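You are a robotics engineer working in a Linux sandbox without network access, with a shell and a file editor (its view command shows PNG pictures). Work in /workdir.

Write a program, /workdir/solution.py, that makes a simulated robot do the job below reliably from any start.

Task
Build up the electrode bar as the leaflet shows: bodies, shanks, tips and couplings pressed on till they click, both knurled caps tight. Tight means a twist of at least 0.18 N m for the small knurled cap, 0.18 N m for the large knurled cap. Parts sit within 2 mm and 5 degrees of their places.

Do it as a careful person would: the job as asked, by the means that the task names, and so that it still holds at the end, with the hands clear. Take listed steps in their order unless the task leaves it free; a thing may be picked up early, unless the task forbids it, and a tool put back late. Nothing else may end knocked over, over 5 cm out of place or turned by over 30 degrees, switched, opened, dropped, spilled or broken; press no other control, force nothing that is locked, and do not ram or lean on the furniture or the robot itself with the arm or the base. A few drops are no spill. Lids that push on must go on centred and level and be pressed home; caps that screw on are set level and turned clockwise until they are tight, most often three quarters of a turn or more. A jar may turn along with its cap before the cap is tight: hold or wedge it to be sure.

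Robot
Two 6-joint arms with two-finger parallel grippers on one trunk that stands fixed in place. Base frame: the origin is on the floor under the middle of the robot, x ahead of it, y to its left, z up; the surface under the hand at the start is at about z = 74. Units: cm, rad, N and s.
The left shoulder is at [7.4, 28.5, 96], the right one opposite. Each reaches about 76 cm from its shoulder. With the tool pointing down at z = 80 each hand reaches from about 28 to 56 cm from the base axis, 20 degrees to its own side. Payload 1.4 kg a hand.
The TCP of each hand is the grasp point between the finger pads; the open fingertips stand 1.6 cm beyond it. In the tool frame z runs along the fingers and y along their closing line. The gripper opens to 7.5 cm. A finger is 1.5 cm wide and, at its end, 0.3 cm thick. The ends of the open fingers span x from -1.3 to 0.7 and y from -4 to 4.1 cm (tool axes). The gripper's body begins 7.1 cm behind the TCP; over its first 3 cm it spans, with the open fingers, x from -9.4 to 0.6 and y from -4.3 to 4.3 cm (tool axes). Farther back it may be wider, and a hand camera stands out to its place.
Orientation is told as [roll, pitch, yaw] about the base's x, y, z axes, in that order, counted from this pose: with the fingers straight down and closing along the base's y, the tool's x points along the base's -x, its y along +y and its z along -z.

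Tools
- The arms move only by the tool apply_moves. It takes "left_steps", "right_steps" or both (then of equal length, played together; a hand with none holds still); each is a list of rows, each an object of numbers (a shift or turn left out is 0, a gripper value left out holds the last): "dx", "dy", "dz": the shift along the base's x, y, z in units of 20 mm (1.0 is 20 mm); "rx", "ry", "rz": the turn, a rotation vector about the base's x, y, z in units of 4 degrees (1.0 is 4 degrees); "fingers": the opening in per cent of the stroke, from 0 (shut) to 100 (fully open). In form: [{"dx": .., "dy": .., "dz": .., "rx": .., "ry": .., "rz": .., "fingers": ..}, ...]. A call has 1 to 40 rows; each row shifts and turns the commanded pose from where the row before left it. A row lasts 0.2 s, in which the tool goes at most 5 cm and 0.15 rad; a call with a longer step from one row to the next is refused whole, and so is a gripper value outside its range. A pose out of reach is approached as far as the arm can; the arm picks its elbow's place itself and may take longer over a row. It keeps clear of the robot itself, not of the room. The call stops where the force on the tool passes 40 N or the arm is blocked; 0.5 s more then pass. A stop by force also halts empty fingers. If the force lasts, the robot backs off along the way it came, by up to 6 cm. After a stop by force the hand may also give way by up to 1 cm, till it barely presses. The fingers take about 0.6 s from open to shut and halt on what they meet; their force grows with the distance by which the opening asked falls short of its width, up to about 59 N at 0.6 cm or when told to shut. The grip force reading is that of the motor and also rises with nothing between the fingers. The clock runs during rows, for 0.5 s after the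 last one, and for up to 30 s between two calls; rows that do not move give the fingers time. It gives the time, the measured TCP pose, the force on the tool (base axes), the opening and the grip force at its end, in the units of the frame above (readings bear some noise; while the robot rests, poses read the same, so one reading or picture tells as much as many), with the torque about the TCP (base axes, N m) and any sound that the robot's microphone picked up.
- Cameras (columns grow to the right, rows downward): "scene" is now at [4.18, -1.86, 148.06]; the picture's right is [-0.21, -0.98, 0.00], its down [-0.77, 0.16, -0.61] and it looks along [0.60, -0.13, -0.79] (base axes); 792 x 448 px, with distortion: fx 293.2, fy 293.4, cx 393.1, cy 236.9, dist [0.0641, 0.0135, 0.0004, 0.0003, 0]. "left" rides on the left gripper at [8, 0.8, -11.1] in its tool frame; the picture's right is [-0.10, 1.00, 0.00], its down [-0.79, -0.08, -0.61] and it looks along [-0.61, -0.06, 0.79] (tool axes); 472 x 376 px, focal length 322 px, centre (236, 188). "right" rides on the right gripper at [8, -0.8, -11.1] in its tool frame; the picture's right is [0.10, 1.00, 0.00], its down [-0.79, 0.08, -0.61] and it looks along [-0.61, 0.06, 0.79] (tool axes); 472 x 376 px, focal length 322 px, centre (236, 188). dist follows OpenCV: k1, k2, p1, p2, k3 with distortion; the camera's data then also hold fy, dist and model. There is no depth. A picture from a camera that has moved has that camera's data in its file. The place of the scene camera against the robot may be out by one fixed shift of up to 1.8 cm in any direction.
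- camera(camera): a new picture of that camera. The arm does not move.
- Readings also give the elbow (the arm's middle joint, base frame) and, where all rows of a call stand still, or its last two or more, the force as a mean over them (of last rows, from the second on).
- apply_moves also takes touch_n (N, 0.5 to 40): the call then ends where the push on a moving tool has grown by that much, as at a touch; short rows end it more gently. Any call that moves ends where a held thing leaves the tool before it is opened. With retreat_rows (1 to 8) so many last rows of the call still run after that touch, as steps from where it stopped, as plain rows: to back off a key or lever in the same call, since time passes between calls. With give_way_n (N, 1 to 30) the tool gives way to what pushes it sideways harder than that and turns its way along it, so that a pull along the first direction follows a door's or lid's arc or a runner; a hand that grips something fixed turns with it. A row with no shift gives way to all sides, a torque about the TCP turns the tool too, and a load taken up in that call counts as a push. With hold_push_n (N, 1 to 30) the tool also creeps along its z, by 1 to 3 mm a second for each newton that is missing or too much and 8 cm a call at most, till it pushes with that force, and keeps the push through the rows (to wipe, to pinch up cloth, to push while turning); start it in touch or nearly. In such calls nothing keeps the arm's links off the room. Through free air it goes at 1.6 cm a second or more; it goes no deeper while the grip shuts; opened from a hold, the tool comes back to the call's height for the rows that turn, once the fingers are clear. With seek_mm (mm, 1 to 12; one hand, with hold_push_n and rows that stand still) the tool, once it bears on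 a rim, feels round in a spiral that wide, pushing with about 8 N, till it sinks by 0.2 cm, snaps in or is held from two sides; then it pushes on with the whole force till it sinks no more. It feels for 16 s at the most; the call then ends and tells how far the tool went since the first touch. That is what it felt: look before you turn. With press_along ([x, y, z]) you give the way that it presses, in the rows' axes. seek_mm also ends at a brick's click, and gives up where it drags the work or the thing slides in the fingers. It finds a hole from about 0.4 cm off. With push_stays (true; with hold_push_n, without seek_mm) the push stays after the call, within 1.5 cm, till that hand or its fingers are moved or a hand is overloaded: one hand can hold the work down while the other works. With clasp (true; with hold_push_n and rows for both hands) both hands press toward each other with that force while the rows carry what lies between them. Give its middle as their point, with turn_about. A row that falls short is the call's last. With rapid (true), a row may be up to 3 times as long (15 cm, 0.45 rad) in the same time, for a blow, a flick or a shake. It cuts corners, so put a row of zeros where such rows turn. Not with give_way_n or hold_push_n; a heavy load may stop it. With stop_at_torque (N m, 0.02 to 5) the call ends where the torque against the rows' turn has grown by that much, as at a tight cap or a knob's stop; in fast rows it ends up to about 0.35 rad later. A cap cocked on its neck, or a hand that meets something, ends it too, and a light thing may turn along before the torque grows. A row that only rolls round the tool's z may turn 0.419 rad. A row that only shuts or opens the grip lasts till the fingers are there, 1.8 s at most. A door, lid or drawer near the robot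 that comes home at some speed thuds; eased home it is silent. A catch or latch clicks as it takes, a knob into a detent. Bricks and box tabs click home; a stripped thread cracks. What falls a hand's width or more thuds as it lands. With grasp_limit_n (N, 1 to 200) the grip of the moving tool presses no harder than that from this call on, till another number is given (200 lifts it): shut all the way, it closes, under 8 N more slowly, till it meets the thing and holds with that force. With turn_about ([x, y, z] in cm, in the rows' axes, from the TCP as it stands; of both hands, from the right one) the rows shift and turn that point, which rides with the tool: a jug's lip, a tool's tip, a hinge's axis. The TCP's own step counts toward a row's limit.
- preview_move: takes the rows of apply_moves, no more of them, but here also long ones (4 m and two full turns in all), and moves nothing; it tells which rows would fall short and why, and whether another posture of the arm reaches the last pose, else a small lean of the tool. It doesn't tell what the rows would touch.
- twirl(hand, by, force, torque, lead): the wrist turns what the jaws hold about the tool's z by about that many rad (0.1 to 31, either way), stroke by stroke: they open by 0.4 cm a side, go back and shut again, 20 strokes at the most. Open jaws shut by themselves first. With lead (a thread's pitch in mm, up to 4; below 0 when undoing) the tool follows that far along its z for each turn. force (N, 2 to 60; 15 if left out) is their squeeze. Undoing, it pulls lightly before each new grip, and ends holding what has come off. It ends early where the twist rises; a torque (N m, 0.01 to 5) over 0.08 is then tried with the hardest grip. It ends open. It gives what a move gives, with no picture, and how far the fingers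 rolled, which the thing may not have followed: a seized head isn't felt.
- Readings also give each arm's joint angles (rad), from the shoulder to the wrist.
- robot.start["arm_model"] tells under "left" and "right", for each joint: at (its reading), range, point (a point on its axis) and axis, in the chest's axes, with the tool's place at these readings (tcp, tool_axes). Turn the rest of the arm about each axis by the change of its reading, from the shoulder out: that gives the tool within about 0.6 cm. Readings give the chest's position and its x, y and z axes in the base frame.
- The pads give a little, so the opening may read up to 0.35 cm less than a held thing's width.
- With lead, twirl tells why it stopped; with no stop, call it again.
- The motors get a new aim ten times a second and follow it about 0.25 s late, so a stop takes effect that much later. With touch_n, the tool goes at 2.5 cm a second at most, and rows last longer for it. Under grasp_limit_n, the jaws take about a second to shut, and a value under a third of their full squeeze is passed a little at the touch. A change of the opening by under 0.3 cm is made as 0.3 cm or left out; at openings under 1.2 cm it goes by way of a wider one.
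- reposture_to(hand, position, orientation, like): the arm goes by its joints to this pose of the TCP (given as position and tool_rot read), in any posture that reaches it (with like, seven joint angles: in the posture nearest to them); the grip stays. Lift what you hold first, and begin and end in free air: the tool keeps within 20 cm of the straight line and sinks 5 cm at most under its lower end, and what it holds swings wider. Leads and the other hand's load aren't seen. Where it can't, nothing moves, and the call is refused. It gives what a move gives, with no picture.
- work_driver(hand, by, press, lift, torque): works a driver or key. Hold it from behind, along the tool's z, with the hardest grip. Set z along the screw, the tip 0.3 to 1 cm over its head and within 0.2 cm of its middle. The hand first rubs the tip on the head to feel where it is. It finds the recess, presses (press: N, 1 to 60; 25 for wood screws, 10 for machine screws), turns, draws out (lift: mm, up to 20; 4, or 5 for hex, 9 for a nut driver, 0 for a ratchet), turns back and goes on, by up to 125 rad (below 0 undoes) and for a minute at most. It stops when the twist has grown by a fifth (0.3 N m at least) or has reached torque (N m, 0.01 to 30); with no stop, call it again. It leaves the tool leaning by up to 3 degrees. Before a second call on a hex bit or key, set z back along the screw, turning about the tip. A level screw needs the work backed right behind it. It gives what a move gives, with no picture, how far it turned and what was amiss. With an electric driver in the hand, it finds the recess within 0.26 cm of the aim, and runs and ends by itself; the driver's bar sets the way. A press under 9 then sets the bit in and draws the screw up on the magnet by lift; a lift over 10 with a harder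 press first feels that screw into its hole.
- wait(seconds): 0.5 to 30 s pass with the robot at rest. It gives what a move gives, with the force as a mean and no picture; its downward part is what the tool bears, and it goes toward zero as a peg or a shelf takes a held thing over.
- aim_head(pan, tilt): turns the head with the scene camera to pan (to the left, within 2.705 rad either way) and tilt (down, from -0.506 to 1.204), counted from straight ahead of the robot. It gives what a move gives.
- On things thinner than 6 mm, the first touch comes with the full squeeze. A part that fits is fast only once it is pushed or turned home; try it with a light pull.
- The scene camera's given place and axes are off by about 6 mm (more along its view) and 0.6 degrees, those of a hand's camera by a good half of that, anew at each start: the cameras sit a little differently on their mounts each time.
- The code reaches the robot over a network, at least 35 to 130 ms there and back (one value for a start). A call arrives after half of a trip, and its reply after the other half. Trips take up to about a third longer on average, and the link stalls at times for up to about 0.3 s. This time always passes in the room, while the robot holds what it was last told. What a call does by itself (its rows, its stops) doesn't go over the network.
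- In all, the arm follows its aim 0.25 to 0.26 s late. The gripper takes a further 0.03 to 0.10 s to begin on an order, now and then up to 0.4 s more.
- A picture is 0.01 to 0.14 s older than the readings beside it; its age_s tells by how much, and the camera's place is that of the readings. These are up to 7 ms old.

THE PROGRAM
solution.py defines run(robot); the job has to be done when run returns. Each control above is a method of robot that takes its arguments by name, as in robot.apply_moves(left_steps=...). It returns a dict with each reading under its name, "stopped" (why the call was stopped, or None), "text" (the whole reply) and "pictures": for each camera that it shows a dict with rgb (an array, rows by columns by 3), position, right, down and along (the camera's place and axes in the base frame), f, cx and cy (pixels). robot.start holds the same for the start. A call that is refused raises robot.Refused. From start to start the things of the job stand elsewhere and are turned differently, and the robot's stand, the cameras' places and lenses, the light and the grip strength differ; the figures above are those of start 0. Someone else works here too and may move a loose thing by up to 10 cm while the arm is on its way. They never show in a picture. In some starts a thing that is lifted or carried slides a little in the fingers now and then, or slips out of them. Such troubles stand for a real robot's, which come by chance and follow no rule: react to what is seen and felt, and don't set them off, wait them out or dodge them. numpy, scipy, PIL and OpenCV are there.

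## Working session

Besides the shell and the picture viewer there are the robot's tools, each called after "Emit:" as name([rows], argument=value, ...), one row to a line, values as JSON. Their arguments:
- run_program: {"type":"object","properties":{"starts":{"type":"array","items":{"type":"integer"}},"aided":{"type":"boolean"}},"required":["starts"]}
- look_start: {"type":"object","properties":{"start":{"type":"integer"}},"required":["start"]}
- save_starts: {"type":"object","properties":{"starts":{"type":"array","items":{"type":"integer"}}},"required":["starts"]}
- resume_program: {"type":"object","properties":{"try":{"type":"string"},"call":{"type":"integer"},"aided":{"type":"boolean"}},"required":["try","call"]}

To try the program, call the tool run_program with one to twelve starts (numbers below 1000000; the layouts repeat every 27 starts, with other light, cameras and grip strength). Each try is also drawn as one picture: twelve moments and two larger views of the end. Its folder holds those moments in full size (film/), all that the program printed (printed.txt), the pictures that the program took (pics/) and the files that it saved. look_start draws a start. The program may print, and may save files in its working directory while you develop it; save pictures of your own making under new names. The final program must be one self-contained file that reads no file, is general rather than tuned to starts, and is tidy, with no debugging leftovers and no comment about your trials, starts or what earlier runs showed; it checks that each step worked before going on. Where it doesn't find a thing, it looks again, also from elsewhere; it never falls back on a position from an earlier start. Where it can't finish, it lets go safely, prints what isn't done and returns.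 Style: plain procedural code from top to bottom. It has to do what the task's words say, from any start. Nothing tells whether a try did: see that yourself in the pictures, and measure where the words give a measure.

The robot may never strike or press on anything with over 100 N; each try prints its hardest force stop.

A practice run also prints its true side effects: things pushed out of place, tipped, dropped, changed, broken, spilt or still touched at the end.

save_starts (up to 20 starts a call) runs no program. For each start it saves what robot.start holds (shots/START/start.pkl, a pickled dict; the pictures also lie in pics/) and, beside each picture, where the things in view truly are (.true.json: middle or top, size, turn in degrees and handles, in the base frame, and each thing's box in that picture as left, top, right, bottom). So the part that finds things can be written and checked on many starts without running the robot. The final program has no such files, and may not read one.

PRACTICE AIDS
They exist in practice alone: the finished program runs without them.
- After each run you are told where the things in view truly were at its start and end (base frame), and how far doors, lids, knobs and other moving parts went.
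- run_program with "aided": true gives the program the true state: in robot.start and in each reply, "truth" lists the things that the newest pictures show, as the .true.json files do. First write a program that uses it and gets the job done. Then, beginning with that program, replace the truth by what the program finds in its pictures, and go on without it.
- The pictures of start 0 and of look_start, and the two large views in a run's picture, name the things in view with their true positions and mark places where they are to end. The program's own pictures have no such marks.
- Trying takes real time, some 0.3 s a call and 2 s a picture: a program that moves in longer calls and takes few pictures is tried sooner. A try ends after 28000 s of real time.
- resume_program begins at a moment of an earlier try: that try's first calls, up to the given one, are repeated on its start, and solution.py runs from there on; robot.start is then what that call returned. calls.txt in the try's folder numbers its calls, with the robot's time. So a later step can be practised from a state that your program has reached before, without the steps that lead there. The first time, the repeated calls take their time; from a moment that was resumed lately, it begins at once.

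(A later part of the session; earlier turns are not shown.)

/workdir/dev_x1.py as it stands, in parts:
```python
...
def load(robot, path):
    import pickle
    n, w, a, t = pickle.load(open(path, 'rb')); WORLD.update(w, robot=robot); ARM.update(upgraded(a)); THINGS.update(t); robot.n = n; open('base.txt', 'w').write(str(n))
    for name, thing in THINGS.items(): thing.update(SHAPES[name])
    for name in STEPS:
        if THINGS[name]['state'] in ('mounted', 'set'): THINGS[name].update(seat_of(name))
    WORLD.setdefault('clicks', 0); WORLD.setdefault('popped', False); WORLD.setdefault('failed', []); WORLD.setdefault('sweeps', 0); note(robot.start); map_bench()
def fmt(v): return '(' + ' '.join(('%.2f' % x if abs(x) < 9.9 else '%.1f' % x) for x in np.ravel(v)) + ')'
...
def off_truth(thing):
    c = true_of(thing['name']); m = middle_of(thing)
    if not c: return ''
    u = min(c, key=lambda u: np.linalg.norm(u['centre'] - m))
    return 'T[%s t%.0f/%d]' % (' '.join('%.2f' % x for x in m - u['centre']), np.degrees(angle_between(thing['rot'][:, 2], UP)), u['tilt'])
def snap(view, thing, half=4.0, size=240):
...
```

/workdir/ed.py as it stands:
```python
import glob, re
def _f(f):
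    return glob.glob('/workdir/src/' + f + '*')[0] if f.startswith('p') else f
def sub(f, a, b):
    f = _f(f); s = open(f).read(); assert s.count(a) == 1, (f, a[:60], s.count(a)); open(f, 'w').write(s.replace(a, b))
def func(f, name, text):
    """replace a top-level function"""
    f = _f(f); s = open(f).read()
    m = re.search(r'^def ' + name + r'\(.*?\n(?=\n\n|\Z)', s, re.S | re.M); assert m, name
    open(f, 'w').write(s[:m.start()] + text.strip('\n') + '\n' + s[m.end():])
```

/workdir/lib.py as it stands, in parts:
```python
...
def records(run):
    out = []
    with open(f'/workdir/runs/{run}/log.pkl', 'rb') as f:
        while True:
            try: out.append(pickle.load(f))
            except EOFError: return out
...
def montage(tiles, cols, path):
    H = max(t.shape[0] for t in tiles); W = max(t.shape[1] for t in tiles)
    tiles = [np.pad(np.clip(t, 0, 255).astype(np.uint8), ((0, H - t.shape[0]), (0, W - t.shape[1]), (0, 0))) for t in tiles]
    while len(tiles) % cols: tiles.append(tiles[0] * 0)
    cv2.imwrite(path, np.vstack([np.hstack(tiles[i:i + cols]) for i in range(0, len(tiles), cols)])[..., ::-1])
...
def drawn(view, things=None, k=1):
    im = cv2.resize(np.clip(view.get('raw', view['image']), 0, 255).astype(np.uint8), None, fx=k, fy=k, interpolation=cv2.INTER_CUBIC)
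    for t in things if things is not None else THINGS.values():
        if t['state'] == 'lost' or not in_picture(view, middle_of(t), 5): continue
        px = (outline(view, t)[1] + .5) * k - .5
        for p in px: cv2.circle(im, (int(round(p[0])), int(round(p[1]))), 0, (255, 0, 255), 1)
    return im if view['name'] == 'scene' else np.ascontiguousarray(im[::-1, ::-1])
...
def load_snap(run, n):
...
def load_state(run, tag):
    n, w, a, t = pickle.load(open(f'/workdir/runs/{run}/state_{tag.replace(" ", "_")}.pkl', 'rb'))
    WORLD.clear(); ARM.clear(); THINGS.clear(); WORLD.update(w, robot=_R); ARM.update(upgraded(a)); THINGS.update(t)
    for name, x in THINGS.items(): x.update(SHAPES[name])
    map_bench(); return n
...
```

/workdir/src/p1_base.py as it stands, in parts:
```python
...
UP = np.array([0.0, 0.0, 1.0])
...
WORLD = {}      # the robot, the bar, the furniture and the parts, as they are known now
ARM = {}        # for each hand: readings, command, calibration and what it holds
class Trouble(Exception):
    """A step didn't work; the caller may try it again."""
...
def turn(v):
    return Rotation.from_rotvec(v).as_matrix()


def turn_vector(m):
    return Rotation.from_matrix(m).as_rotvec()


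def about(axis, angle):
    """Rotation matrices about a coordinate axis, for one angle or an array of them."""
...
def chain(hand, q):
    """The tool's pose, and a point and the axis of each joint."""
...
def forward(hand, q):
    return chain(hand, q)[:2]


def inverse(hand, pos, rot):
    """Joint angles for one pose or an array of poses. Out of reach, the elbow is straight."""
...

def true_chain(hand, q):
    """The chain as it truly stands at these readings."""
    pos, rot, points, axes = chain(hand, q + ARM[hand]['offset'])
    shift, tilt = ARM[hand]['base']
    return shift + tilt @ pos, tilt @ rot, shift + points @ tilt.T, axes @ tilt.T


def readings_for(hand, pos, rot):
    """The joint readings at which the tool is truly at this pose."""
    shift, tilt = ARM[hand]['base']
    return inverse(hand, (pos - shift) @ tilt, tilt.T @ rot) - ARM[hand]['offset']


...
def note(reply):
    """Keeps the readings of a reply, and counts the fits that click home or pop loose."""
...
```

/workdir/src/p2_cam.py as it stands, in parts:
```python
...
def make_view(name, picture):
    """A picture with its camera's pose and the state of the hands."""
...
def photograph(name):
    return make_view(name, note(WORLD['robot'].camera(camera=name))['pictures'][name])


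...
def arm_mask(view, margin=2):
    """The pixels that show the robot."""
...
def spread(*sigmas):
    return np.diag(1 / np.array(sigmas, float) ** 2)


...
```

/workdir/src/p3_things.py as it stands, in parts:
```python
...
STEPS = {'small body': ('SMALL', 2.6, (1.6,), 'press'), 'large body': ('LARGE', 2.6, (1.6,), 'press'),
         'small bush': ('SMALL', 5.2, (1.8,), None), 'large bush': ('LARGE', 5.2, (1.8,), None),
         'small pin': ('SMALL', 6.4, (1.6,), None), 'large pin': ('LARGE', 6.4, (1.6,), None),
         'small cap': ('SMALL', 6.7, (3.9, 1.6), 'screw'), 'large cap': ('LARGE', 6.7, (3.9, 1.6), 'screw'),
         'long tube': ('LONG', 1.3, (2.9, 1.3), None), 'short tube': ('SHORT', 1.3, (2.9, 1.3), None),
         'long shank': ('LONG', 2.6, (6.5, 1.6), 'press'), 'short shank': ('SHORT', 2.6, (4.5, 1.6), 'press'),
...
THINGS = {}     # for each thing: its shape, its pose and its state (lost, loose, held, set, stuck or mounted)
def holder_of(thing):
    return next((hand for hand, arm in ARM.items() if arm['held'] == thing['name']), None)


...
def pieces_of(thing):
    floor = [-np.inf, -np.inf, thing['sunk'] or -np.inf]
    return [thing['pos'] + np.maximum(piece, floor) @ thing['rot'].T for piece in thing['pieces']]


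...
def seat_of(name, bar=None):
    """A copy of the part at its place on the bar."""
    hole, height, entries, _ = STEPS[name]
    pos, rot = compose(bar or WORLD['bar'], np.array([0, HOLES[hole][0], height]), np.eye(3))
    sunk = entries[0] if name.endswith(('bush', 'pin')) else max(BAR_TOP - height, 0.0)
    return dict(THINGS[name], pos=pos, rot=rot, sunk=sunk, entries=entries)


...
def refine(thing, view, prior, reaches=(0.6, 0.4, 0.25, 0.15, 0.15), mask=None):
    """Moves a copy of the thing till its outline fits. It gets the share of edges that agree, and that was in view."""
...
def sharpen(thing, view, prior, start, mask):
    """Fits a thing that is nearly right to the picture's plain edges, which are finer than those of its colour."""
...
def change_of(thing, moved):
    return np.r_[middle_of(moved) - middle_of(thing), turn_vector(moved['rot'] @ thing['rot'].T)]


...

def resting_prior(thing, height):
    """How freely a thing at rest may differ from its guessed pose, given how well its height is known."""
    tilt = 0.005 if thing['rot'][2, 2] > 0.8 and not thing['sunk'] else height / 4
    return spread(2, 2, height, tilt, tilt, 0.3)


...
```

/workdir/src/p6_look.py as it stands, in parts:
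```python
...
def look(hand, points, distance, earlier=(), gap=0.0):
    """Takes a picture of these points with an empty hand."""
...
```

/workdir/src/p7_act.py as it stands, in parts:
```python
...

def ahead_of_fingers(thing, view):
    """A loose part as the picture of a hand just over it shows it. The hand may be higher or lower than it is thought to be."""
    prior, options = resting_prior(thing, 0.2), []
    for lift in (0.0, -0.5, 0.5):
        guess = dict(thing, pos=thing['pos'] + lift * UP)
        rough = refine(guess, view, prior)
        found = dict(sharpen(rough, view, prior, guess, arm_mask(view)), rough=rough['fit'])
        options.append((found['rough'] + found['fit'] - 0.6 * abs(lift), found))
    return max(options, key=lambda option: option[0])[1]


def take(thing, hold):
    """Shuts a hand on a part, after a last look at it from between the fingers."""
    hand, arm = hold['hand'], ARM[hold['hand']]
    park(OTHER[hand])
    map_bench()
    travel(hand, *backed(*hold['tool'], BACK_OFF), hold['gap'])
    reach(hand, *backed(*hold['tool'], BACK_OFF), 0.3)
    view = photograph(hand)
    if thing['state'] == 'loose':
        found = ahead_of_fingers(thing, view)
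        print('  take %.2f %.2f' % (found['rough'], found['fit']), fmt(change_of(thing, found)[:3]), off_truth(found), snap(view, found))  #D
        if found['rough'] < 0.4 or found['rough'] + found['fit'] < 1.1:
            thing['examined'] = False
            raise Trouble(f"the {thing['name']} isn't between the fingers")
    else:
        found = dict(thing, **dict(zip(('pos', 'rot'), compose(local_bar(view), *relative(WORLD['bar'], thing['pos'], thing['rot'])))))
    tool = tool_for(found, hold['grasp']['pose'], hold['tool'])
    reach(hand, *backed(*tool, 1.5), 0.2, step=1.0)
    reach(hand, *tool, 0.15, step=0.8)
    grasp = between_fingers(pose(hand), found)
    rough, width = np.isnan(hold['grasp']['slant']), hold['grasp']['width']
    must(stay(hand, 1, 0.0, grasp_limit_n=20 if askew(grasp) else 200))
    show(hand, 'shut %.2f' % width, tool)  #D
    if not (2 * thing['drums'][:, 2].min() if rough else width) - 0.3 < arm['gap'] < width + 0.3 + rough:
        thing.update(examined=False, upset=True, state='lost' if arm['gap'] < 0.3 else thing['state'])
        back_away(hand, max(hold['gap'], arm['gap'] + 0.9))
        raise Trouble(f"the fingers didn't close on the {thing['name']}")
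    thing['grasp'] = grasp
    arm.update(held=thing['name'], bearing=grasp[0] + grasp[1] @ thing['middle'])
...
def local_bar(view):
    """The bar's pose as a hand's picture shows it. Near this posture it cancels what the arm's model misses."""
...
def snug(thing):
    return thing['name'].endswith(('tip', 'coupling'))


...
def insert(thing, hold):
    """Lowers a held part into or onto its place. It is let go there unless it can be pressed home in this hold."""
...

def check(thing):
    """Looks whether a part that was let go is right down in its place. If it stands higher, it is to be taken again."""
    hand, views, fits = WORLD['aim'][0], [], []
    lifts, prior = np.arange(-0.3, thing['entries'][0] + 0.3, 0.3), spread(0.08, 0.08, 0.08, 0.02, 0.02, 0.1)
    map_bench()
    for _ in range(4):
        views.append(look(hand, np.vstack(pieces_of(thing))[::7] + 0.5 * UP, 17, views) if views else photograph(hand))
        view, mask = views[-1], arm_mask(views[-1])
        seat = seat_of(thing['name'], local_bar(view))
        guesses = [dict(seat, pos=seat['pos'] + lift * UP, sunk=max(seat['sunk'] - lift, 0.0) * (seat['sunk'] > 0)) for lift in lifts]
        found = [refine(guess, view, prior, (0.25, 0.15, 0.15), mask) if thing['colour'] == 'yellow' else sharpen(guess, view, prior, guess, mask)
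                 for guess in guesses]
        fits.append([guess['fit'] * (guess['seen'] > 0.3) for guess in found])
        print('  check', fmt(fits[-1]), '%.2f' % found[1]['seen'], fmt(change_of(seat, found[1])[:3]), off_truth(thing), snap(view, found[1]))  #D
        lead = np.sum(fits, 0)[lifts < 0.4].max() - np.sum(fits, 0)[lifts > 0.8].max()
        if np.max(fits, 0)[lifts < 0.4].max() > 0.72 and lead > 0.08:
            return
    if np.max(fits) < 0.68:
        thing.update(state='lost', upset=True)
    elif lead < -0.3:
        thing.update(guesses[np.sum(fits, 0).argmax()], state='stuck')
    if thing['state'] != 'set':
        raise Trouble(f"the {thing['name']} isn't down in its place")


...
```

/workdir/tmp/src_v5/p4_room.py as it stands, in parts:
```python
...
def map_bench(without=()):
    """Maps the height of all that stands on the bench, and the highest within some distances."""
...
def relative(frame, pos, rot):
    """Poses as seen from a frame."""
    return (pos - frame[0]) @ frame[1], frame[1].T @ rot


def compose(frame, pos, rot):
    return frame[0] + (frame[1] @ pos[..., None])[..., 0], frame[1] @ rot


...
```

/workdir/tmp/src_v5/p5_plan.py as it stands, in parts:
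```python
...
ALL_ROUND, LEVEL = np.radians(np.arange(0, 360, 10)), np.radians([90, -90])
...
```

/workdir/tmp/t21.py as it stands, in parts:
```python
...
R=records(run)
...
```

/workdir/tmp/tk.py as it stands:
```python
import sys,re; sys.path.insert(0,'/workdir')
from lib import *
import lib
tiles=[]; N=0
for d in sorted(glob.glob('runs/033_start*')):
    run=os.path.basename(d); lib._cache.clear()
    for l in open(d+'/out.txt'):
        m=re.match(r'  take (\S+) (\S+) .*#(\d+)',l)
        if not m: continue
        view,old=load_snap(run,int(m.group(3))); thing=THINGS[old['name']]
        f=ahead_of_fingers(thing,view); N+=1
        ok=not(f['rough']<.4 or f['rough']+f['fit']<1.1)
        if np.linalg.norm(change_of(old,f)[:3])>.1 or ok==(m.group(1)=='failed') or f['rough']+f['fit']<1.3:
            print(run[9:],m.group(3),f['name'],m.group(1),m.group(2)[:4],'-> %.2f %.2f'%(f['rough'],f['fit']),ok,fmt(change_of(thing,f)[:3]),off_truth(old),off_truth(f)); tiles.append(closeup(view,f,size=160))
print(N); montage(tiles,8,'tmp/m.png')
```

View /workdir/tmp/m.png

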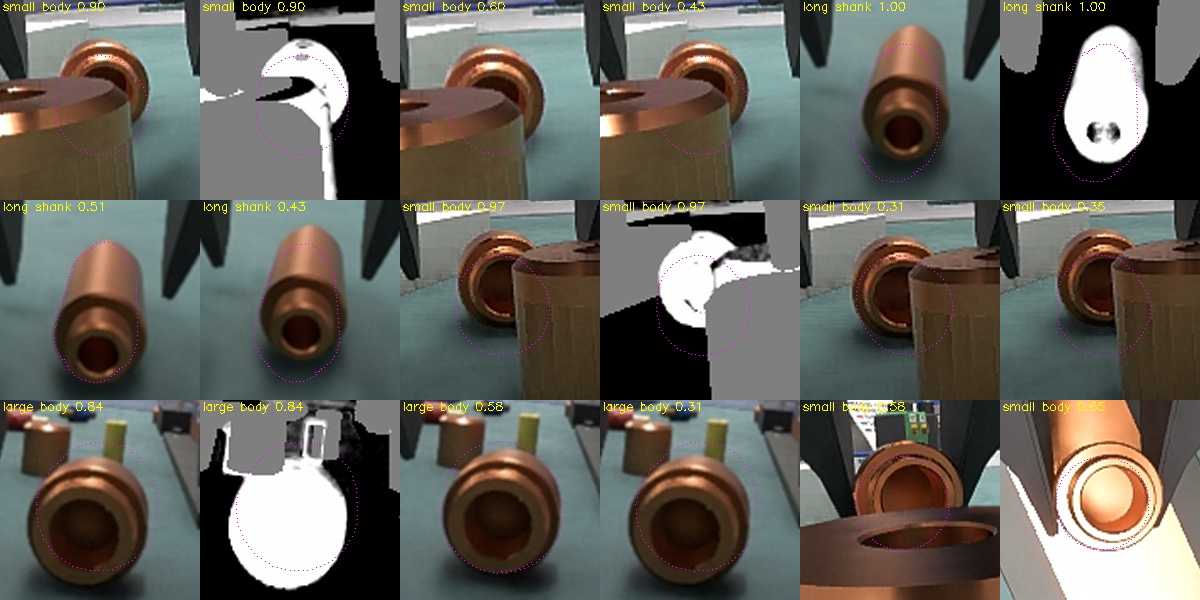

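```bash
cd /workdir; cat > tmp/calfit3.py <<'EOF'
import sys,re,glob; sys.path.insert(0,'/workdir')
from lib import *
from scipy.optimize import least_squares
D=pickle.load(open('tmp/caldata.pkl','rb'))
def torques(h,q):
    p,r,pts,ax=chain(h,q); com=p+r@np.array([-4,0,-12.])
    return np.cross(ax,com-pts)@-UP
def model(h,q,x,use):
    qq=q+x[:6]; t=torques(h,q)/10
    if 'j4' in use: qq=qq+np.radians(np.eye(6)[3]*x[17]*t[3])
    if 'j5' in use: qq=qq+np.radians(np.eye(6)[4]*x[18]*t[4])
    if 'j6' in use: qq=qq+np.radians(np.eye(6)[5]*x[19]*t[5])
    if 'sg' in use: qq=qq+np.radians(np.r_[0,0,0,x[17:20]]*np.tanh(t*10))
    p,r=forward(h,qq)
    t=turn(np.r_[x[6:8],0]); c=np.array([45,0,80.]); p=c+t@(p-c); r=t@r
    return p+x[8:11],r
uses=['','j4','j4 j5 j6','sg']; tot={u:0 for u in uses}; P={u:[] for u in uses}
for run,rows in D.items():
    n,w,a,t=pickle.load(open(f'runs/{run}/state_end.pkl','rb'))
    bar=(np.r_[np.round(w['bar'][0][:2]),74],np.eye(3))
    for h in rows:
        if len(rows[h])<12 or run.endswith('17'): continue
        sg=a[h]['sightings']; sg=sg[:4]+sg[4::max(1,len(sg)//12)]
        mp,mr=a[h]['mount']
        W=[np.linalg.cholesky(np.linalg.inv(s[3]+np.diag([.06**2]*3+[.0025**2]*3))).T for s in sg]
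        def res(x,use):
            out=[]
            for q,g,c in rows[h]:
                p,r=model(h,q,x,use); out.append((p+r@g-c)/.08)
            for (q,cp,cr,cov),w_ in zip(sg,W):
                p,r=model(h,q,x,use); out.append(w_@np.r_[p+r@(mp+x[11:14])-bar[0]-cp,turn_vector(r@turn(x[14:17])@mr@cr.T)])
            return np.r_[np.concatenate(out),x/np.r_[.012,.025,.02,.05,.05,.05,.02,.02,[1.5]*3,[.15]*3,[.005]*3,2,2,2]]
        s=''
        for u in uses:
            x0=least_squares(res,np.zeros(20),args=(u,),method='lm',max_nfev=64).x; f=least_squares(res,x0,args=(u,),loss='soft_l1',max_nfev=4,x_scale='jac'); tot[u]+=2*f.cost; s+=' %4.0f'%(2*f.cost)+(fmt(f.x[17:]) if u else ''); P[u].append(f.x[17:])
        print(run[9:].ljust(2),h[0],s,flush=True)
print({u:(round(v),fmt(np.mean(P[u],0)),fmt(np.std(P[u],0))) for u,v in tot.items()})
EOF
timeout 550 python3 tmp/calfit3.py
```

```text
0  r   191  158(0.74 0.00 0.00)  156(0.76 0.55 0.23)  151(0.35 0.18 -0.10)
12 r   125  105(0.64 0.00 0.00)  105(0.64 0.23 -0.10)  108(0.26 0.11 -0.38)
13 l    68   67(0.18 0.00 0.00)   66(0.19 0.31 0.03)   65(0.11 0.12 0.04)
13 r    85   83(0.22 0.00 0.00)   83(0.23 0.17 0.13)   82(0.16 0.06 0.26)
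14 r   141  129(0.42 0.00 0.00)  117(0.45 1.06 0.04)  110(0.30 0.24 -0.02)
15 r    72   71(0.12 0.00 0.00)   69(0.13 0.69 0.06)   69(0.10 0.11 0.16)
16 r   104   90(0.49 0.00 0.00)   89(0.50 0.28 0.21)   85(0.23 0.14 0.28)
2  r   150  142(0.31 0.00 0.00)  142(0.31 0.23 0.28)  141(0.20 0.03 0.86)
4  l   123  121(0.25 0.00 0.00)  120(0.26 0.24 0.17)  118(0.10 0.09 0.84)
4  r   114  104(0.47 0.00 0.00)  100(0.52 0.73 0.09)  106(0.17 0.19 0.02)
6  l    67   64(0.41 0.00 0.00)   64(0.41 0.21 0.12)   63(0.23 0.05 0.33)
6  r   141  130(0.49 0.00 0.00)  119(0.56 1.11 0.05)  119(0.26 0.24 -0.01)
7  l    91   90(0.13 0.00 0.00)   90(0.13 -0.05 0.05)   90(0.09 -0.04 0.22)
9  r    77   64(0.54 0.00 0.00)   58(0.62 1.13 0.11)   70(0.74 0.14 0.41)
{'': (1547, '(0.00 0.00 0.00)', '(0.00 0.00 0.00)'), 'j4': (1417, '(0.39 0.00 0.00)', '(0.18 0.00 0.00)'), 'j4 j5 j6': (1379, '(0.41 0.49 0.11)', '(0.20 0.37 0.09)'), 'sg': (1376, '(0.24 0.12 0.21)', '(0.16 0.08 0.33)')}
```

```bash
cd /workdir; cat > tmp/e3.py <<'EOF'
import sys; sys.path.insert(0,'/workdir')
from ed import *
sub('p1', '''def true_chain(hand, q):
    """The chain as it truly stands at these readings."""
    pos, rot, points, axes = chain(hand, q + ARM[hand]['offset'])''', '''def sag(q):
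    """How far the hand's weight turns the wrist beyond its reading."""
    return np.multiply.outer(np.tanh(3 * np.sin(q[..., 1:4].sum(-1))), [0, 0, 0, 0.0055, 0, 0])


def true_chain(hand, q):
    """The chain as it truly stands at these readings."""
    q = q + ARM[hand]['offset']
    pos, rot, points, axes = chain(hand, q + sag(q))''')
sub('p1', """    return inverse(hand, (pos - shift) @ tilt, tilt.T @ rot) - ARM[hand]['offset']""",
"""    q = inverse(hand, (pos - shift) @ tilt, tilt.T @ rot)
    return q - sag(q - sag(q)) - ARM[hand]['offset']""")
sub('p3', '''def resting_prior(thing, height):
    """How freely a thing at rest may differ from its guessed pose, given how well its height is known."""''',
'''def resting_prior(thing, height, aside=2.0):
    """How freely a thing at rest may differ from its guessed pose, given how well its height and its place are known."""''')
sub('p3', "return spread(2, 2, height, tilt, tilt, 0.3)", "return spread(aside, aside, height, tilt, tilt, 0.15 * aside)")
func('p7', 'ahead_of_fingers', '''def ahead_of_fingers(thing, view):
    """A loose part as the picture of a hand just over it shows it. The hand may be higher or lower than it is thought to be."""
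    prior, options = resting_prior(thing, 0.2, 0.3), []
    for lift in (0.0, -0.5, 0.5):
        guess = dict(thing, pos=thing['pos'] + lift * UP)
        rough = refine(guess, view, prior)
        found = dict(sharpen(rough, view, prior, guess, arm_mask(view)), rough=rough['fit'])
        options.append(dict(found, merit=found['rough'] + found['fit'] - 0.35 * np.sum(change_of(thing, found)[:3] ** 2 * [1, 1, 2])))
    return max(options, key=lambda option: option['merit'])
''')
sub('p7', "if found['rough'] < 0.4 or found['rough'] + found['fit'] < 1.1:", "if found['rough'] < 0.4 or found['merit'] < 1.0:")
EOF
python3 tmp/e3.py; python3 tmp/calev.py | grep new
sed -i "s/ok=not(f\['rough'\]<.4 or f\['rough'\]+f\['fit'\]<1.1)/ok=not(f['rough']<.4 or f['merit']<1.0)/; s/\[:3\])>.1 or/[:3])>.25 or/; s/f\['rough'\]+f\['fit'\]<1.3/f['merit']<1.25/" tmp/tk.py; python3 tmp/tk.py | cut -c1-130
```

```text
new4 mean (-0.04 0.01 0.14) rms (0.16 0.13 0.18) p95 (0.29 0.27 0.37) max (1.22 0.51 0.58) zmax (0.50 0.29 0.58 0.42 0.13 0.43 0.38 0.55 0.43 0.40 0.25)
newall mean (-0.02 0.01 0.11) rms (0.13 0.12 0.16) p95 (0.25 0.26 0.30) max (1.21 0.48 0.57) zmax (0.50 0.22 0.53 0.36 0.19 0.30 0.39 0.57 0.37 0.37 0.22)
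0 691 short tube 0.94 0.96 -> 1.00 0.92 True (0.03 0.10 0.52) T[0.38 0.60 0.06 t1/0] T[-0.11 0.19 0.52 t1/0]
0 990 blue coupling 0.74 0.97 -> 0.97 1.00 True (0.02 0.06 0.27) T[-0.08 0.34 0.20 t90/90] T[-0.33 0.21 0.25 t89/90]
12 89 small body 0.88 0.70 -> 0.98 0.53 True (0.06 -0.05 0.22) T[0.20 -0.82 0.11 t89/90] T[-0.24 0.07 0.20 t89/90]
12 257 small pin 0.74 0.94 -> 0.76 0.94 True (-0.03 0.05 -0.53) T[-0.04 0.11 -0.06 t0/0] T[-0.07 0.12 -0.56 t0/0]
12 671 long shank 1.00 0.51 -> 1.00 0.86 True (0.21 -0.17 0.69) T[-0.02 1.78 0.16 t93/90] T[-0.02 0.36 0.67 t91/90]
12 723 short shank 0.99 0.94 -> 0.99 0.98 True (0.18 0.00 0.26) T[0.44 0.52 0.01 t89/90] T[0.35 0.41 0.22 t91/90]
12 749 short shank 1.00 0.75 -> 1.00 0.88 True (0.10 0.03 0.43) T[0.26 1.14 0.04 t88/90] T[0.01 0.33 0.40 t93/90]
12 977 blue coupling 0.83 0.67 -> 0.91 0.94 True (-0.25 0.09 0.31) T[-0.04 0.32 0.13 t97/97] T[-0.36 0.38 0.27 t98/97]
13 101 small body failed 0.30 -> 0.83 0.67 True (-0.06 -0.07 0.76) T[0.24 -1.02 0.06 t90/90] T[-0.16 -0.14 0.74 t91/90]
13 758 short tube 1.00 1.00 -> 0.93 1.00 True (-0.07 0.09 -0.04) T[-0.16 0.19 0.05 t1/0] T[0.08 0.13 -0.04 t0/0]
14 354 small pin 0.53 0.39 -> 0.22 0.38 False (-0.07 -0.04 -0.06) T[12.63 46.04 -2.32 t79/0] T[12.58 46.51 -2.39 t79/0]
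15 75 small body 0.97 0.83 -> 0.99 0.98 True (0.12 0.11 0.29) T[0.24 -0.31 0.05 t87/90] T[0.16 -0.06 0.22 t92/90]
15 157 large body 0.65 0.58 -> 0.89 0.85 True (-0.23 0.04 -0.47) T[-0.19 -0.72 -0.21 t91/90] T[-0.08 -0.10 -0.50 t91/90]
15 332 large bush 0.50 0.72 -> 1.00 1.00 True (0.18 0.18 -0.55) T[-0.28 -0.46 -0.26 t0/0] T[0.14 -0.26 -0.57 t0/0]
15 392 small pin 0.97 0.95 -> 0.95 0.97 True (0.02 -0.17 -0.10) T[-0.18 0.03 0.02 t0/0] T[0.07 0.20 -0.12 t0/0]
15 425 large pin 0.96 0.92 -> 0.93 0.92 True (0.16 0.00 -0.31) T[0.07 0.33 -0.26 t0/0] T[0.20 0.56 -0.34 t0/0]
15 713 large cap failed 0.40 -> 0.73 0.97 True (0.41 0.07 -0.43) T[0.60 0.32 -0.00 t0/0] T[-0.10 0.20 -0.43 t0/0]
15 735 large cap failed 0.08 -> 0.43 0.79 False (-0.10 -0.11 -0.57) T[0.72 0.02 0.00 t0/0] T[0.28 0.26 -0.57 t0/0]
15 741 large cap failed 0.46 -> 0.79 0.95 True (0.03 0.17 -0.62) T[0.32 0.29 -0.06 t0/0] T[-0.02 0.01 -0.62 t0/0]
15 747 large cap failed 0.34 -> 0.00 0.32 False (0.02 -0.07 0.09) T[0.65 0.10 -0.00 t0/0] T[-0.00 -0.25 0.09 t0/0]
15 753 large cap failed 0.31 -> 0.72 0.81 True (-0.06 -0.08 -0.57) T[-0.22 -0.26 -0.03 t0/0] T[-0.07 -0.16 -0.57 t0/0]
15 762 large cap failed 0.46 -> 0.72 1.00 True (0.16 0.33 -0.56) T[-1.64 -0.30 -0.04 t0/0] T[0.02 0.19 -0.56 t0/0]
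15 768 large cap failed 0.40 -> 0.61 0.81 True (0.01 -0.08 -0.60) T[0.30 0.23 -0.07 t0/0] T[-0.00 -0.10 -0.60 t0/0]
15 775 large cap failed 0.21 -> 0.00 0.62 False (-0.07 0.02 -0.04) T[0.48 0.14 -0.03 t0/0] T[-0.15 -0.10 -0.04 t0/0]
15 782 large cap failed 0.45 -> 0.82 1.00 True (0.09 0.26 -0.55) T[0.56 0.26 -0.01 t0/0] T[0.08 0.20 -0.55 t0/0]
16 68 small body failed 0.02 -> 0.00 0.28 False (0.00 0.03 -0.00) T[-2.98 -0.88 -0.02 t90/90] T[-2.98 -0.28 -0.02 t90/90]
16 553 long tube 0.69 0.89 -> 1.00 1.00 True (0.13 -0.43 0.50) T[-0.09 -0.21 -0.04 t1/0] T[0.01 -0.19 0.50 t1/0]
16 583 short tube 0.86 0.95 -> 1.00 0.95 True (0.04 -0.35 0.43) T[0.61 -0.12 0.04 t1/0] T[-0.00 -0.22 0.41 t1/0]
17 78 small body 0.53 0.86 -> 0.53 0.67 False (-0.05 -0.63 0.41) T[-0.17 -0.20 0.02 t90/90] T[0.03 -0.01 0.38 t88/90]
17 821 small bush 1.00 1.00 -> 0.51 0.58 False (-0.51 0.09 0.34) T[0.35 0.58 0.03 t0/0] T[0.16 -0.05 0.39 t0/0]
2 655 short tube 0.96 0.99 -> 1.00 0.99 True (0.27 -0.48 0.45) T[0.81 0.46 0.11 t0/0] T[0.20 -0.03 0.42 t0/0]
4 96 small body 0.75 0.60 -> 0.92 0.62 True (-0.05 -0.02 0.52) T[0.39 -2.26 -0.04 t90/90] T[-0.44 -0.14 0.50 t90/90]
4 189 large body 0.96 0.76 -> 0.88 0.65 True (-0.02 0.06 -0.04) T[0.33 -0.54 -0.10 t89/90] T[0.05 -0.18 -0.08 t89/90]
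6 653 short tube 0.91 0.81 -> 0.99 0.82 True (0.09 -0.16 0.41) T[0.44 0.56 -0.02 t0/0] T[0.01 -0.02 0.38 t0/0]
6 753 short shank 0.95 0.95 -> 0.96 0.96 True (-0.00 -0.03 0.27) T[-0.07 -0.12 0.18 t92/90] T[-0.29 -0.00 0.24 t92/90]
7 77 small body 1.00 0.79 -> 1.00 0.78 True (0.21 0.00 0.05) T[0.20 0.10 -0.06 t90/90] T[-0.15 0.10 0.03 t88/90]
7 186 large body failed 0.05 -> 0.00 0.20 False (0.08 0.03 0.03) T[-5.80 0.71 -0.02 t90/90] T[-6.14 0.66 -0.00 t90/90]
7 308 large bush 0.86 1.00 -> 1.00 0.98 True (0.02 0.04 0.34) T[-0.47 -0.01 -0.02 t0/0] T[-0.48 0.02 0.34 t0/0]
7 838 short tube 1.00 1.00 -> 1.00 1.00 True (-0.18 -0.03 -0.20) T[0.22 0.48 -0.13 t0/0] T[0.46 0.33 -0.22 t1/0]
7 958 short shank failed 0.12 -> 0.01 0.37 False (-0.05 0.04 -0.08) T[-1.51 -0.20 -0.00 t90/90] T[-2.78 -0.02 -0.12 t90/90]
9 863 short shank 0.84 0.55 -> 0.60 0.54 True (-0.09 -0.03 0.44) T[-0.24 1.24 -0.00 t90/90] T[-0.21 0.33 0.42 t90/90]
9 950 short shank 0.91 0.93 -> 0.91 0.54 True (-0.17 0.11 0.05) T[-0.41 0.18 0.14 t91/90] T[0.23 0.33 0.02 t90/90]
9 962 short shank failed 0.10 -> 0.10 0.32 False (0.04 0.15 0.07) T[1.73 0.25 -0.03 t90/90] T[1.54 0.17 0.04 t89/90]
215
```

```bash
cd /workdir; cat > tmp/e4.py <<'EOF'
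import sys; sys.path.insert(0,'/workdir')
from ed import *
sub('p7', '''def take(thing, hold):''', '''def over_seat(thing, view):
    """The part at each height at which it may stand over its seat, from just under it on, and how well each fits a picture."""
    seat, mask, prior = seat_of(thing['name'], local_bar(view)), arm_mask(view), spread(0.08, 0.08, 0.08, 0.02, 0.02, 0.1)
    guesses = [dict(seat, pos=seat['pos'] + lift * UP, sunk=max(seat['sunk'] - lift, 0.0) * (seat['sunk'] > 0))
               for lift in np.arange(-0.3, seat['entries'][0] + 0.3, 0.3)]
    found = [refine(guess, view, prior, (0.25, 0.15, 0.15), mask) if thing['colour'] == 'yellow'
             else sharpen(guess, view, prior, guess, mask) for guess in guesses]
    print('  over', fmt([guess['fit'] for guess in found]), '%.2f' % found[1]['seen'], fmt(change_of(seat, found[1])[:3]), off_truth(thing), snap(view, found[1]))  #D
    return guesses, np.array([guess['fit'] * (guess['seen'] > 0.3) for guess in found])


def take(thing, hold):''')
EOF
python3 tmp/e4.py
cat > tmp/tk3.py <<'EOF'
import sys,re; sys.path.insert(0,'/workdir')
from lib import *
import lib
lib.snap=lambda *a:''
lib.print=lambda *a:None
for d in sorted(glob.glob('runs/033_start*')):
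    run=os.path.basename(d); R=records(run); s=''
    if run.endswith('17'): continue
    for l in open(d+'/saved.txt'):
        m=re.match(r'(.*) set (\d+)',l)
        if not m or STEPS[m.group(1)][3]!='press': continue
        name=m.group(1); n=load_state(run,name+' set')
        if n!=int(m.group(2)) or holder_of(THINGS[name]): continue
        for h in ARM: ARM[h]['calibrated']=True
        i=n+1
        while True:
            note(R[i][2])
            if R[i][0]=='camera': break
            i+=1
        v=make_view(R[i][1]['camera'],R[i][2]['pictures'][R[i][1]['camera']])
        g,f=over_seat(THINGS[name],v); s+=' %s%s:%.2f@%d'%(name[0],name.split()[1][0],f.max(),f.argmax()-1)
    print(run[9:],s)
EOF
python3 tmp/tk3.py
```

```text
0  sb:0.97@1 lb:0.93@1 ls:0.81@1 ss:0.94@1 ft:0.74@3 bc:0.77@2 rc:0.90@2
12  sb:0.74@0 lb:0.86@1 ls:0.93@1 ss:0.63@-1 bc:0.80@3 rc:0.81@3
13  sb:0.91@1 lb:0.75@-1 ls:0.93@1 ss:0.97@1 ft:0.68@2 bc:0.97@2 rc:0.91@2
14  sb:0.83@1 lb:0.95@1 ls:0.94@1 ss:0.85@0 ft:0.93@2 bc:0.97@1 rc:0.86@2
15  sb:0.88@1 lb:0.85@1
16  sb:0.90@1 lb:0.93@1 ls:0.94@1 ss:0.91@1 bc:0.96@2 rc:0.87@3
2  sb:0.92@1 lb:0.95@1
4  sb:0.86@0 lb:0.80@1 ls:0.88@1 ss:0.78@0 ft:0.57@2
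6  sb:0.86@1 lb:0.91@1 ls:0.72@0 ss:0.91@1 ft:0.73@2 bc:0.95@2 rc:0.90@3
7  sb:0.84@0 lb:0.88@1 ls:0.93@1
9  sb:0.88@1 lb:0.74@1 ls:0.40@21
```

```bash
cd /workdir; cat > tmp/tk4.py <<'EOF'
import sys,re; sys.path.insert(0,'/workdir')
from lib import *
import lib
lib.snap=lambda *a:''
tiles=[]
def nxt(R,i):
    while True:
        note(R[i][2])
        if R[i][0]=='camera': break
        i+=1
    v=make_view(R[i][1]['camera'],R[i][2]['pictures'][R[i][1]['camera']]); v['raw']=R[i][2]['pictures'][R[i][1]['camera']]['rgb']; print(i); return v,i
run='033_start9'; R=records(run); n=load_state(run,'long shank set'); v,i=nxt(R,n+1); g,f=over_seat(THINGS['long shank'],v); tiles.append(drawn(v,[g[2]]))
run='033_start4'; R=records(run); load_snap(run,109); t=THINGS['small body']; ARM['left']['held']=None; t.update(seat_of('small body'),state='set'); v,i=nxt(R,110); v,i=nxt(R,i+1); g,f=over_seat(t,v); tiles.append(drawn(v,[g[2]]))
montage(tiles,2,'tmp/m.png')
EOF
python3 tmp/tk4.py
```

```text
791
  over (0.28 0.30 0.28 0.23 0.30 0.22 0.27 0.21 0.21 0.19 0.18 0.20 0.21 0.22 0.18 0.25 0.26 0.35 0.34 0.31 0.36 0.37 0.40 0.34) 0.78 (0.00 0.01 -0.00)  
117
120
  over (0.13 0.17 0.13 0.20 0.24 0.15 0.09 0.14) 1.00 (-0.02 -0.01 -0.01) T[-0.16 -0.52 -4.82 t0/4] 
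```

View /workdir/tmp/m.png

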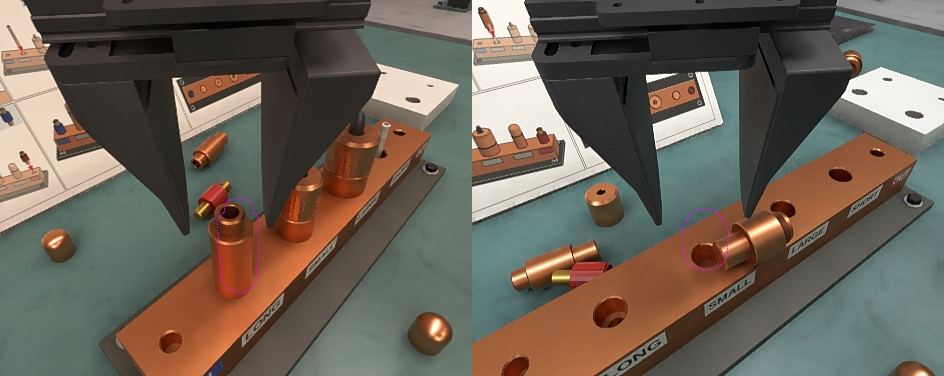

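```bash
cd /workdir; cat > tmp/e5.py <<'EOF'
import sys; sys.path.insert(0,'/workdir')
from ed import *
func('p7', 'over_seat', '''def over_seat(thing, view):
    """The part as it best fits a picture at each height at which it may stand over its seat. Till it is pressed, it may lean."""
    seat, mask, prior = seat_of(thing['name'], local_bar(view)), arm_mask(view), spread(0.08, 0.08, 0.08, 0.02, 0.02, 0.1)
    leans = [np.eye(3)] + [turn(0.085 * about(2, yaw)[0]) for yaw in ALL_ROUND[::4] if thing['name'].endswith(('body', 'shank'))]
    best = []
    for lift in np.arange(-0.3, seat['entries'][0] + 0.3, 0.3):
        sunk = max(seat['sunk'] - lift, 0.0) * (seat['sunk'] > 0)
        guesses = [dict(seat, pos=seat['pos'] + lift * UP, rot=lean @ seat['rot'], sunk=sunk, lift=lift) for lean in leans]
        found = [refine(guess, view, prior, (0.25, 0.15, 0.15), mask) if thing['colour'] == 'yellow'
                 else sharpen(guess, view, prior, guess, mask) for guess in guesses]
        best.append(max(found, key=lambda guess: guess['fit'] - 40 * (1 - guess['rot'][2, 2])))
    print('  over', fmt([guess['fit'] for guess in best[:8]]), '%.2f' % best[1]['seen'], fmt(change_of(seat, best[1])[:3]), off_truth(thing), snap(view, best[1]))  #D
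    return best, np.array([guess['fit'] * (guess['seen'] > 0.3) for guess in best])
''')
func('p7', 'check', '''def check(thing):
    """Looks whether a part that was let go is right down in its place. If it stands higher, it is to be taken again."""
    hand, views, fits = WORLD['aim'][0], [], []
    map_bench()
    for _ in range(4):
        views.append(look(hand, np.vstack(pieces_of(thing))[::7] + 0.5 * UP, 17, views) if views else photograph(hand))
        found, fit = over_seat(thing, views[-1])
        fits.append(fit)
        lifts = np.array([guess['lift'] for guess in found]) - 0.3 * snug(thing)
        lead = np.sum(fits, 0)[lifts < 0.4].max() - np.sum(fits, 0)[lifts > 0.8].max()
        if np.max(fits, 0)[lifts < 0.4].max() > 0.72 and lead > 0.08:
            return
    if np.max(fits) < 0.68:
        thing.update(state='lost', upset=True)
    elif lead < -0.3:
        thing.update(found[np.sum(fits, 0).argmax()], state='stuck')
    if thing['state'] != 'set':
        raise Trouble(f"the {thing['name']} isn't down in its place")
''')
sub('p7', """        found = ahead_of_fingers(thing, view)
        print('  take %.2f %.2f' % (found['rough'], found['fit']), fmt(change_of(thing, found)[:3]), off_truth(found), snap(view, found))  #D
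        if found['rough'] < 0.4 or found['merit'] < 1.0:
            thing['examined'] = False
            raise Trouble(f"the {thing['name']} isn't between the fingers")
    else:
        found = dict(thing, **dict(zip(('pos', 'rot'), compose(local_bar(view), *relative(WORLD['bar'], thing['pos'], thing['rot'])))))
""", """        found = ahead_of_fingers(thing, view)
        print('  take %.2f %.2f' % (found['rough'], found['fit']), fmt(change_of(thing, found)[:3]), off_truth(found), snap(view, found))  #D
        there = found['rough'] > 0.4 and found['merit'] > 1.0
    else:
        bar = local_bar(view)
        found = dict(thing)
        found['pos'], found['rot'] = compose(bar, *relative(WORLD['bar'], thing['pos'], thing['rot']))
        there = thing['state'] != 'set' or over_seat(thing, view, bar)[1][:5].max() > 0.5
    if not there:
        thing['examined'] = False
        raise Trouble(f"the {thing['name']} isn't between the fingers")
""")
sub('p7', "def over_seat(thing, view):", "def over_seat(thing, view, bar):")
sub('p7', "seat, mask, prior = seat_of(thing['name'], local_bar(view))", "seat, mask, prior = seat_of(thing['name'], bar)")
sub('p7', "over_seat(thing, views[-1])", "over_seat(thing, views[-1], local_bar(views[-1]))")
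EOF
python3 tmp/e5.py; sed -i 's/over_seat(THINGS\[name\],v)/over_seat(THINGS[name],v,local_bar(v))/; s/f.max(),f.argmax()-1/f[:5].max(),f.argmax()-1/' tmp/tk3.py;  sed -i "s/over_seat(THINGS\['long shank'\],v)/over_seat(THINGS['long shank'],v,local_bar(v))/; s/over_seat(t,v)/over_seat(t,v,local_bar(v))/" tmp/tk4.py; python3 tmp/tk4.py; time python3 tmp/tk3.py
```

```text
791
  over (0.59 0.64 0.45 0.51 0.51 0.40 0.27 0.34) 0.76 (0.14 0.32 -0.00)  
117
120
  over (0.13 0.17 0.29 0.20 0.24 0.15 0.09 0.14) 1.00 (-0.02 -0.01 -0.01) T[-0.16 -0.52 -4.82 t0/4] 
0  sb:0.97@1 lb:0.93@1 ls:0.81@1 ss:0.94@1 ft:0.74@3 bc:0.77@2 rc:0.90@2
12  sb:0.77@2 lb:0.86@1 ls:0.93@1 ss:0.78@0 bc:0.80@3 rc:0.81@3
13  sb:0.91@1 lb:0.92@2 ls:0.93@1 ss:0.97@1 ft:0.68@2 bc:0.97@2 rc:0.91@2
14  sb:0.83@1 lb:0.95@1 ls:0.94@1 ss:0.85@0 ft:0.93@2 bc:0.97@1 rc:0.86@2
15  sb:0.88@1 lb:0.91@2
16  sb:0.90@1 lb:0.93@1 ls:0.94@1 ss:0.91@1 bc:0.96@2 rc:0.87@3
2  sb:0.92@1 lb:0.95@1
4  sb:0.86@0 lb:0.80@1 ls:0.88@1 ss:0.78@0 ft:0.57@2
6  sb:0.86@1 lb:0.91@1 ls:0.79@3 ss:0.91@1 ft:0.73@2 bc:0.95@2 rc:0.90@3
7  sb:0.84@0 lb:0.88@1 ls:0.93@1
9  sb:0.88@1 lb:0.91@1 ls:0.64@0
real	0m30.147s
user	0m29.991s
sys	0m0.336s
```

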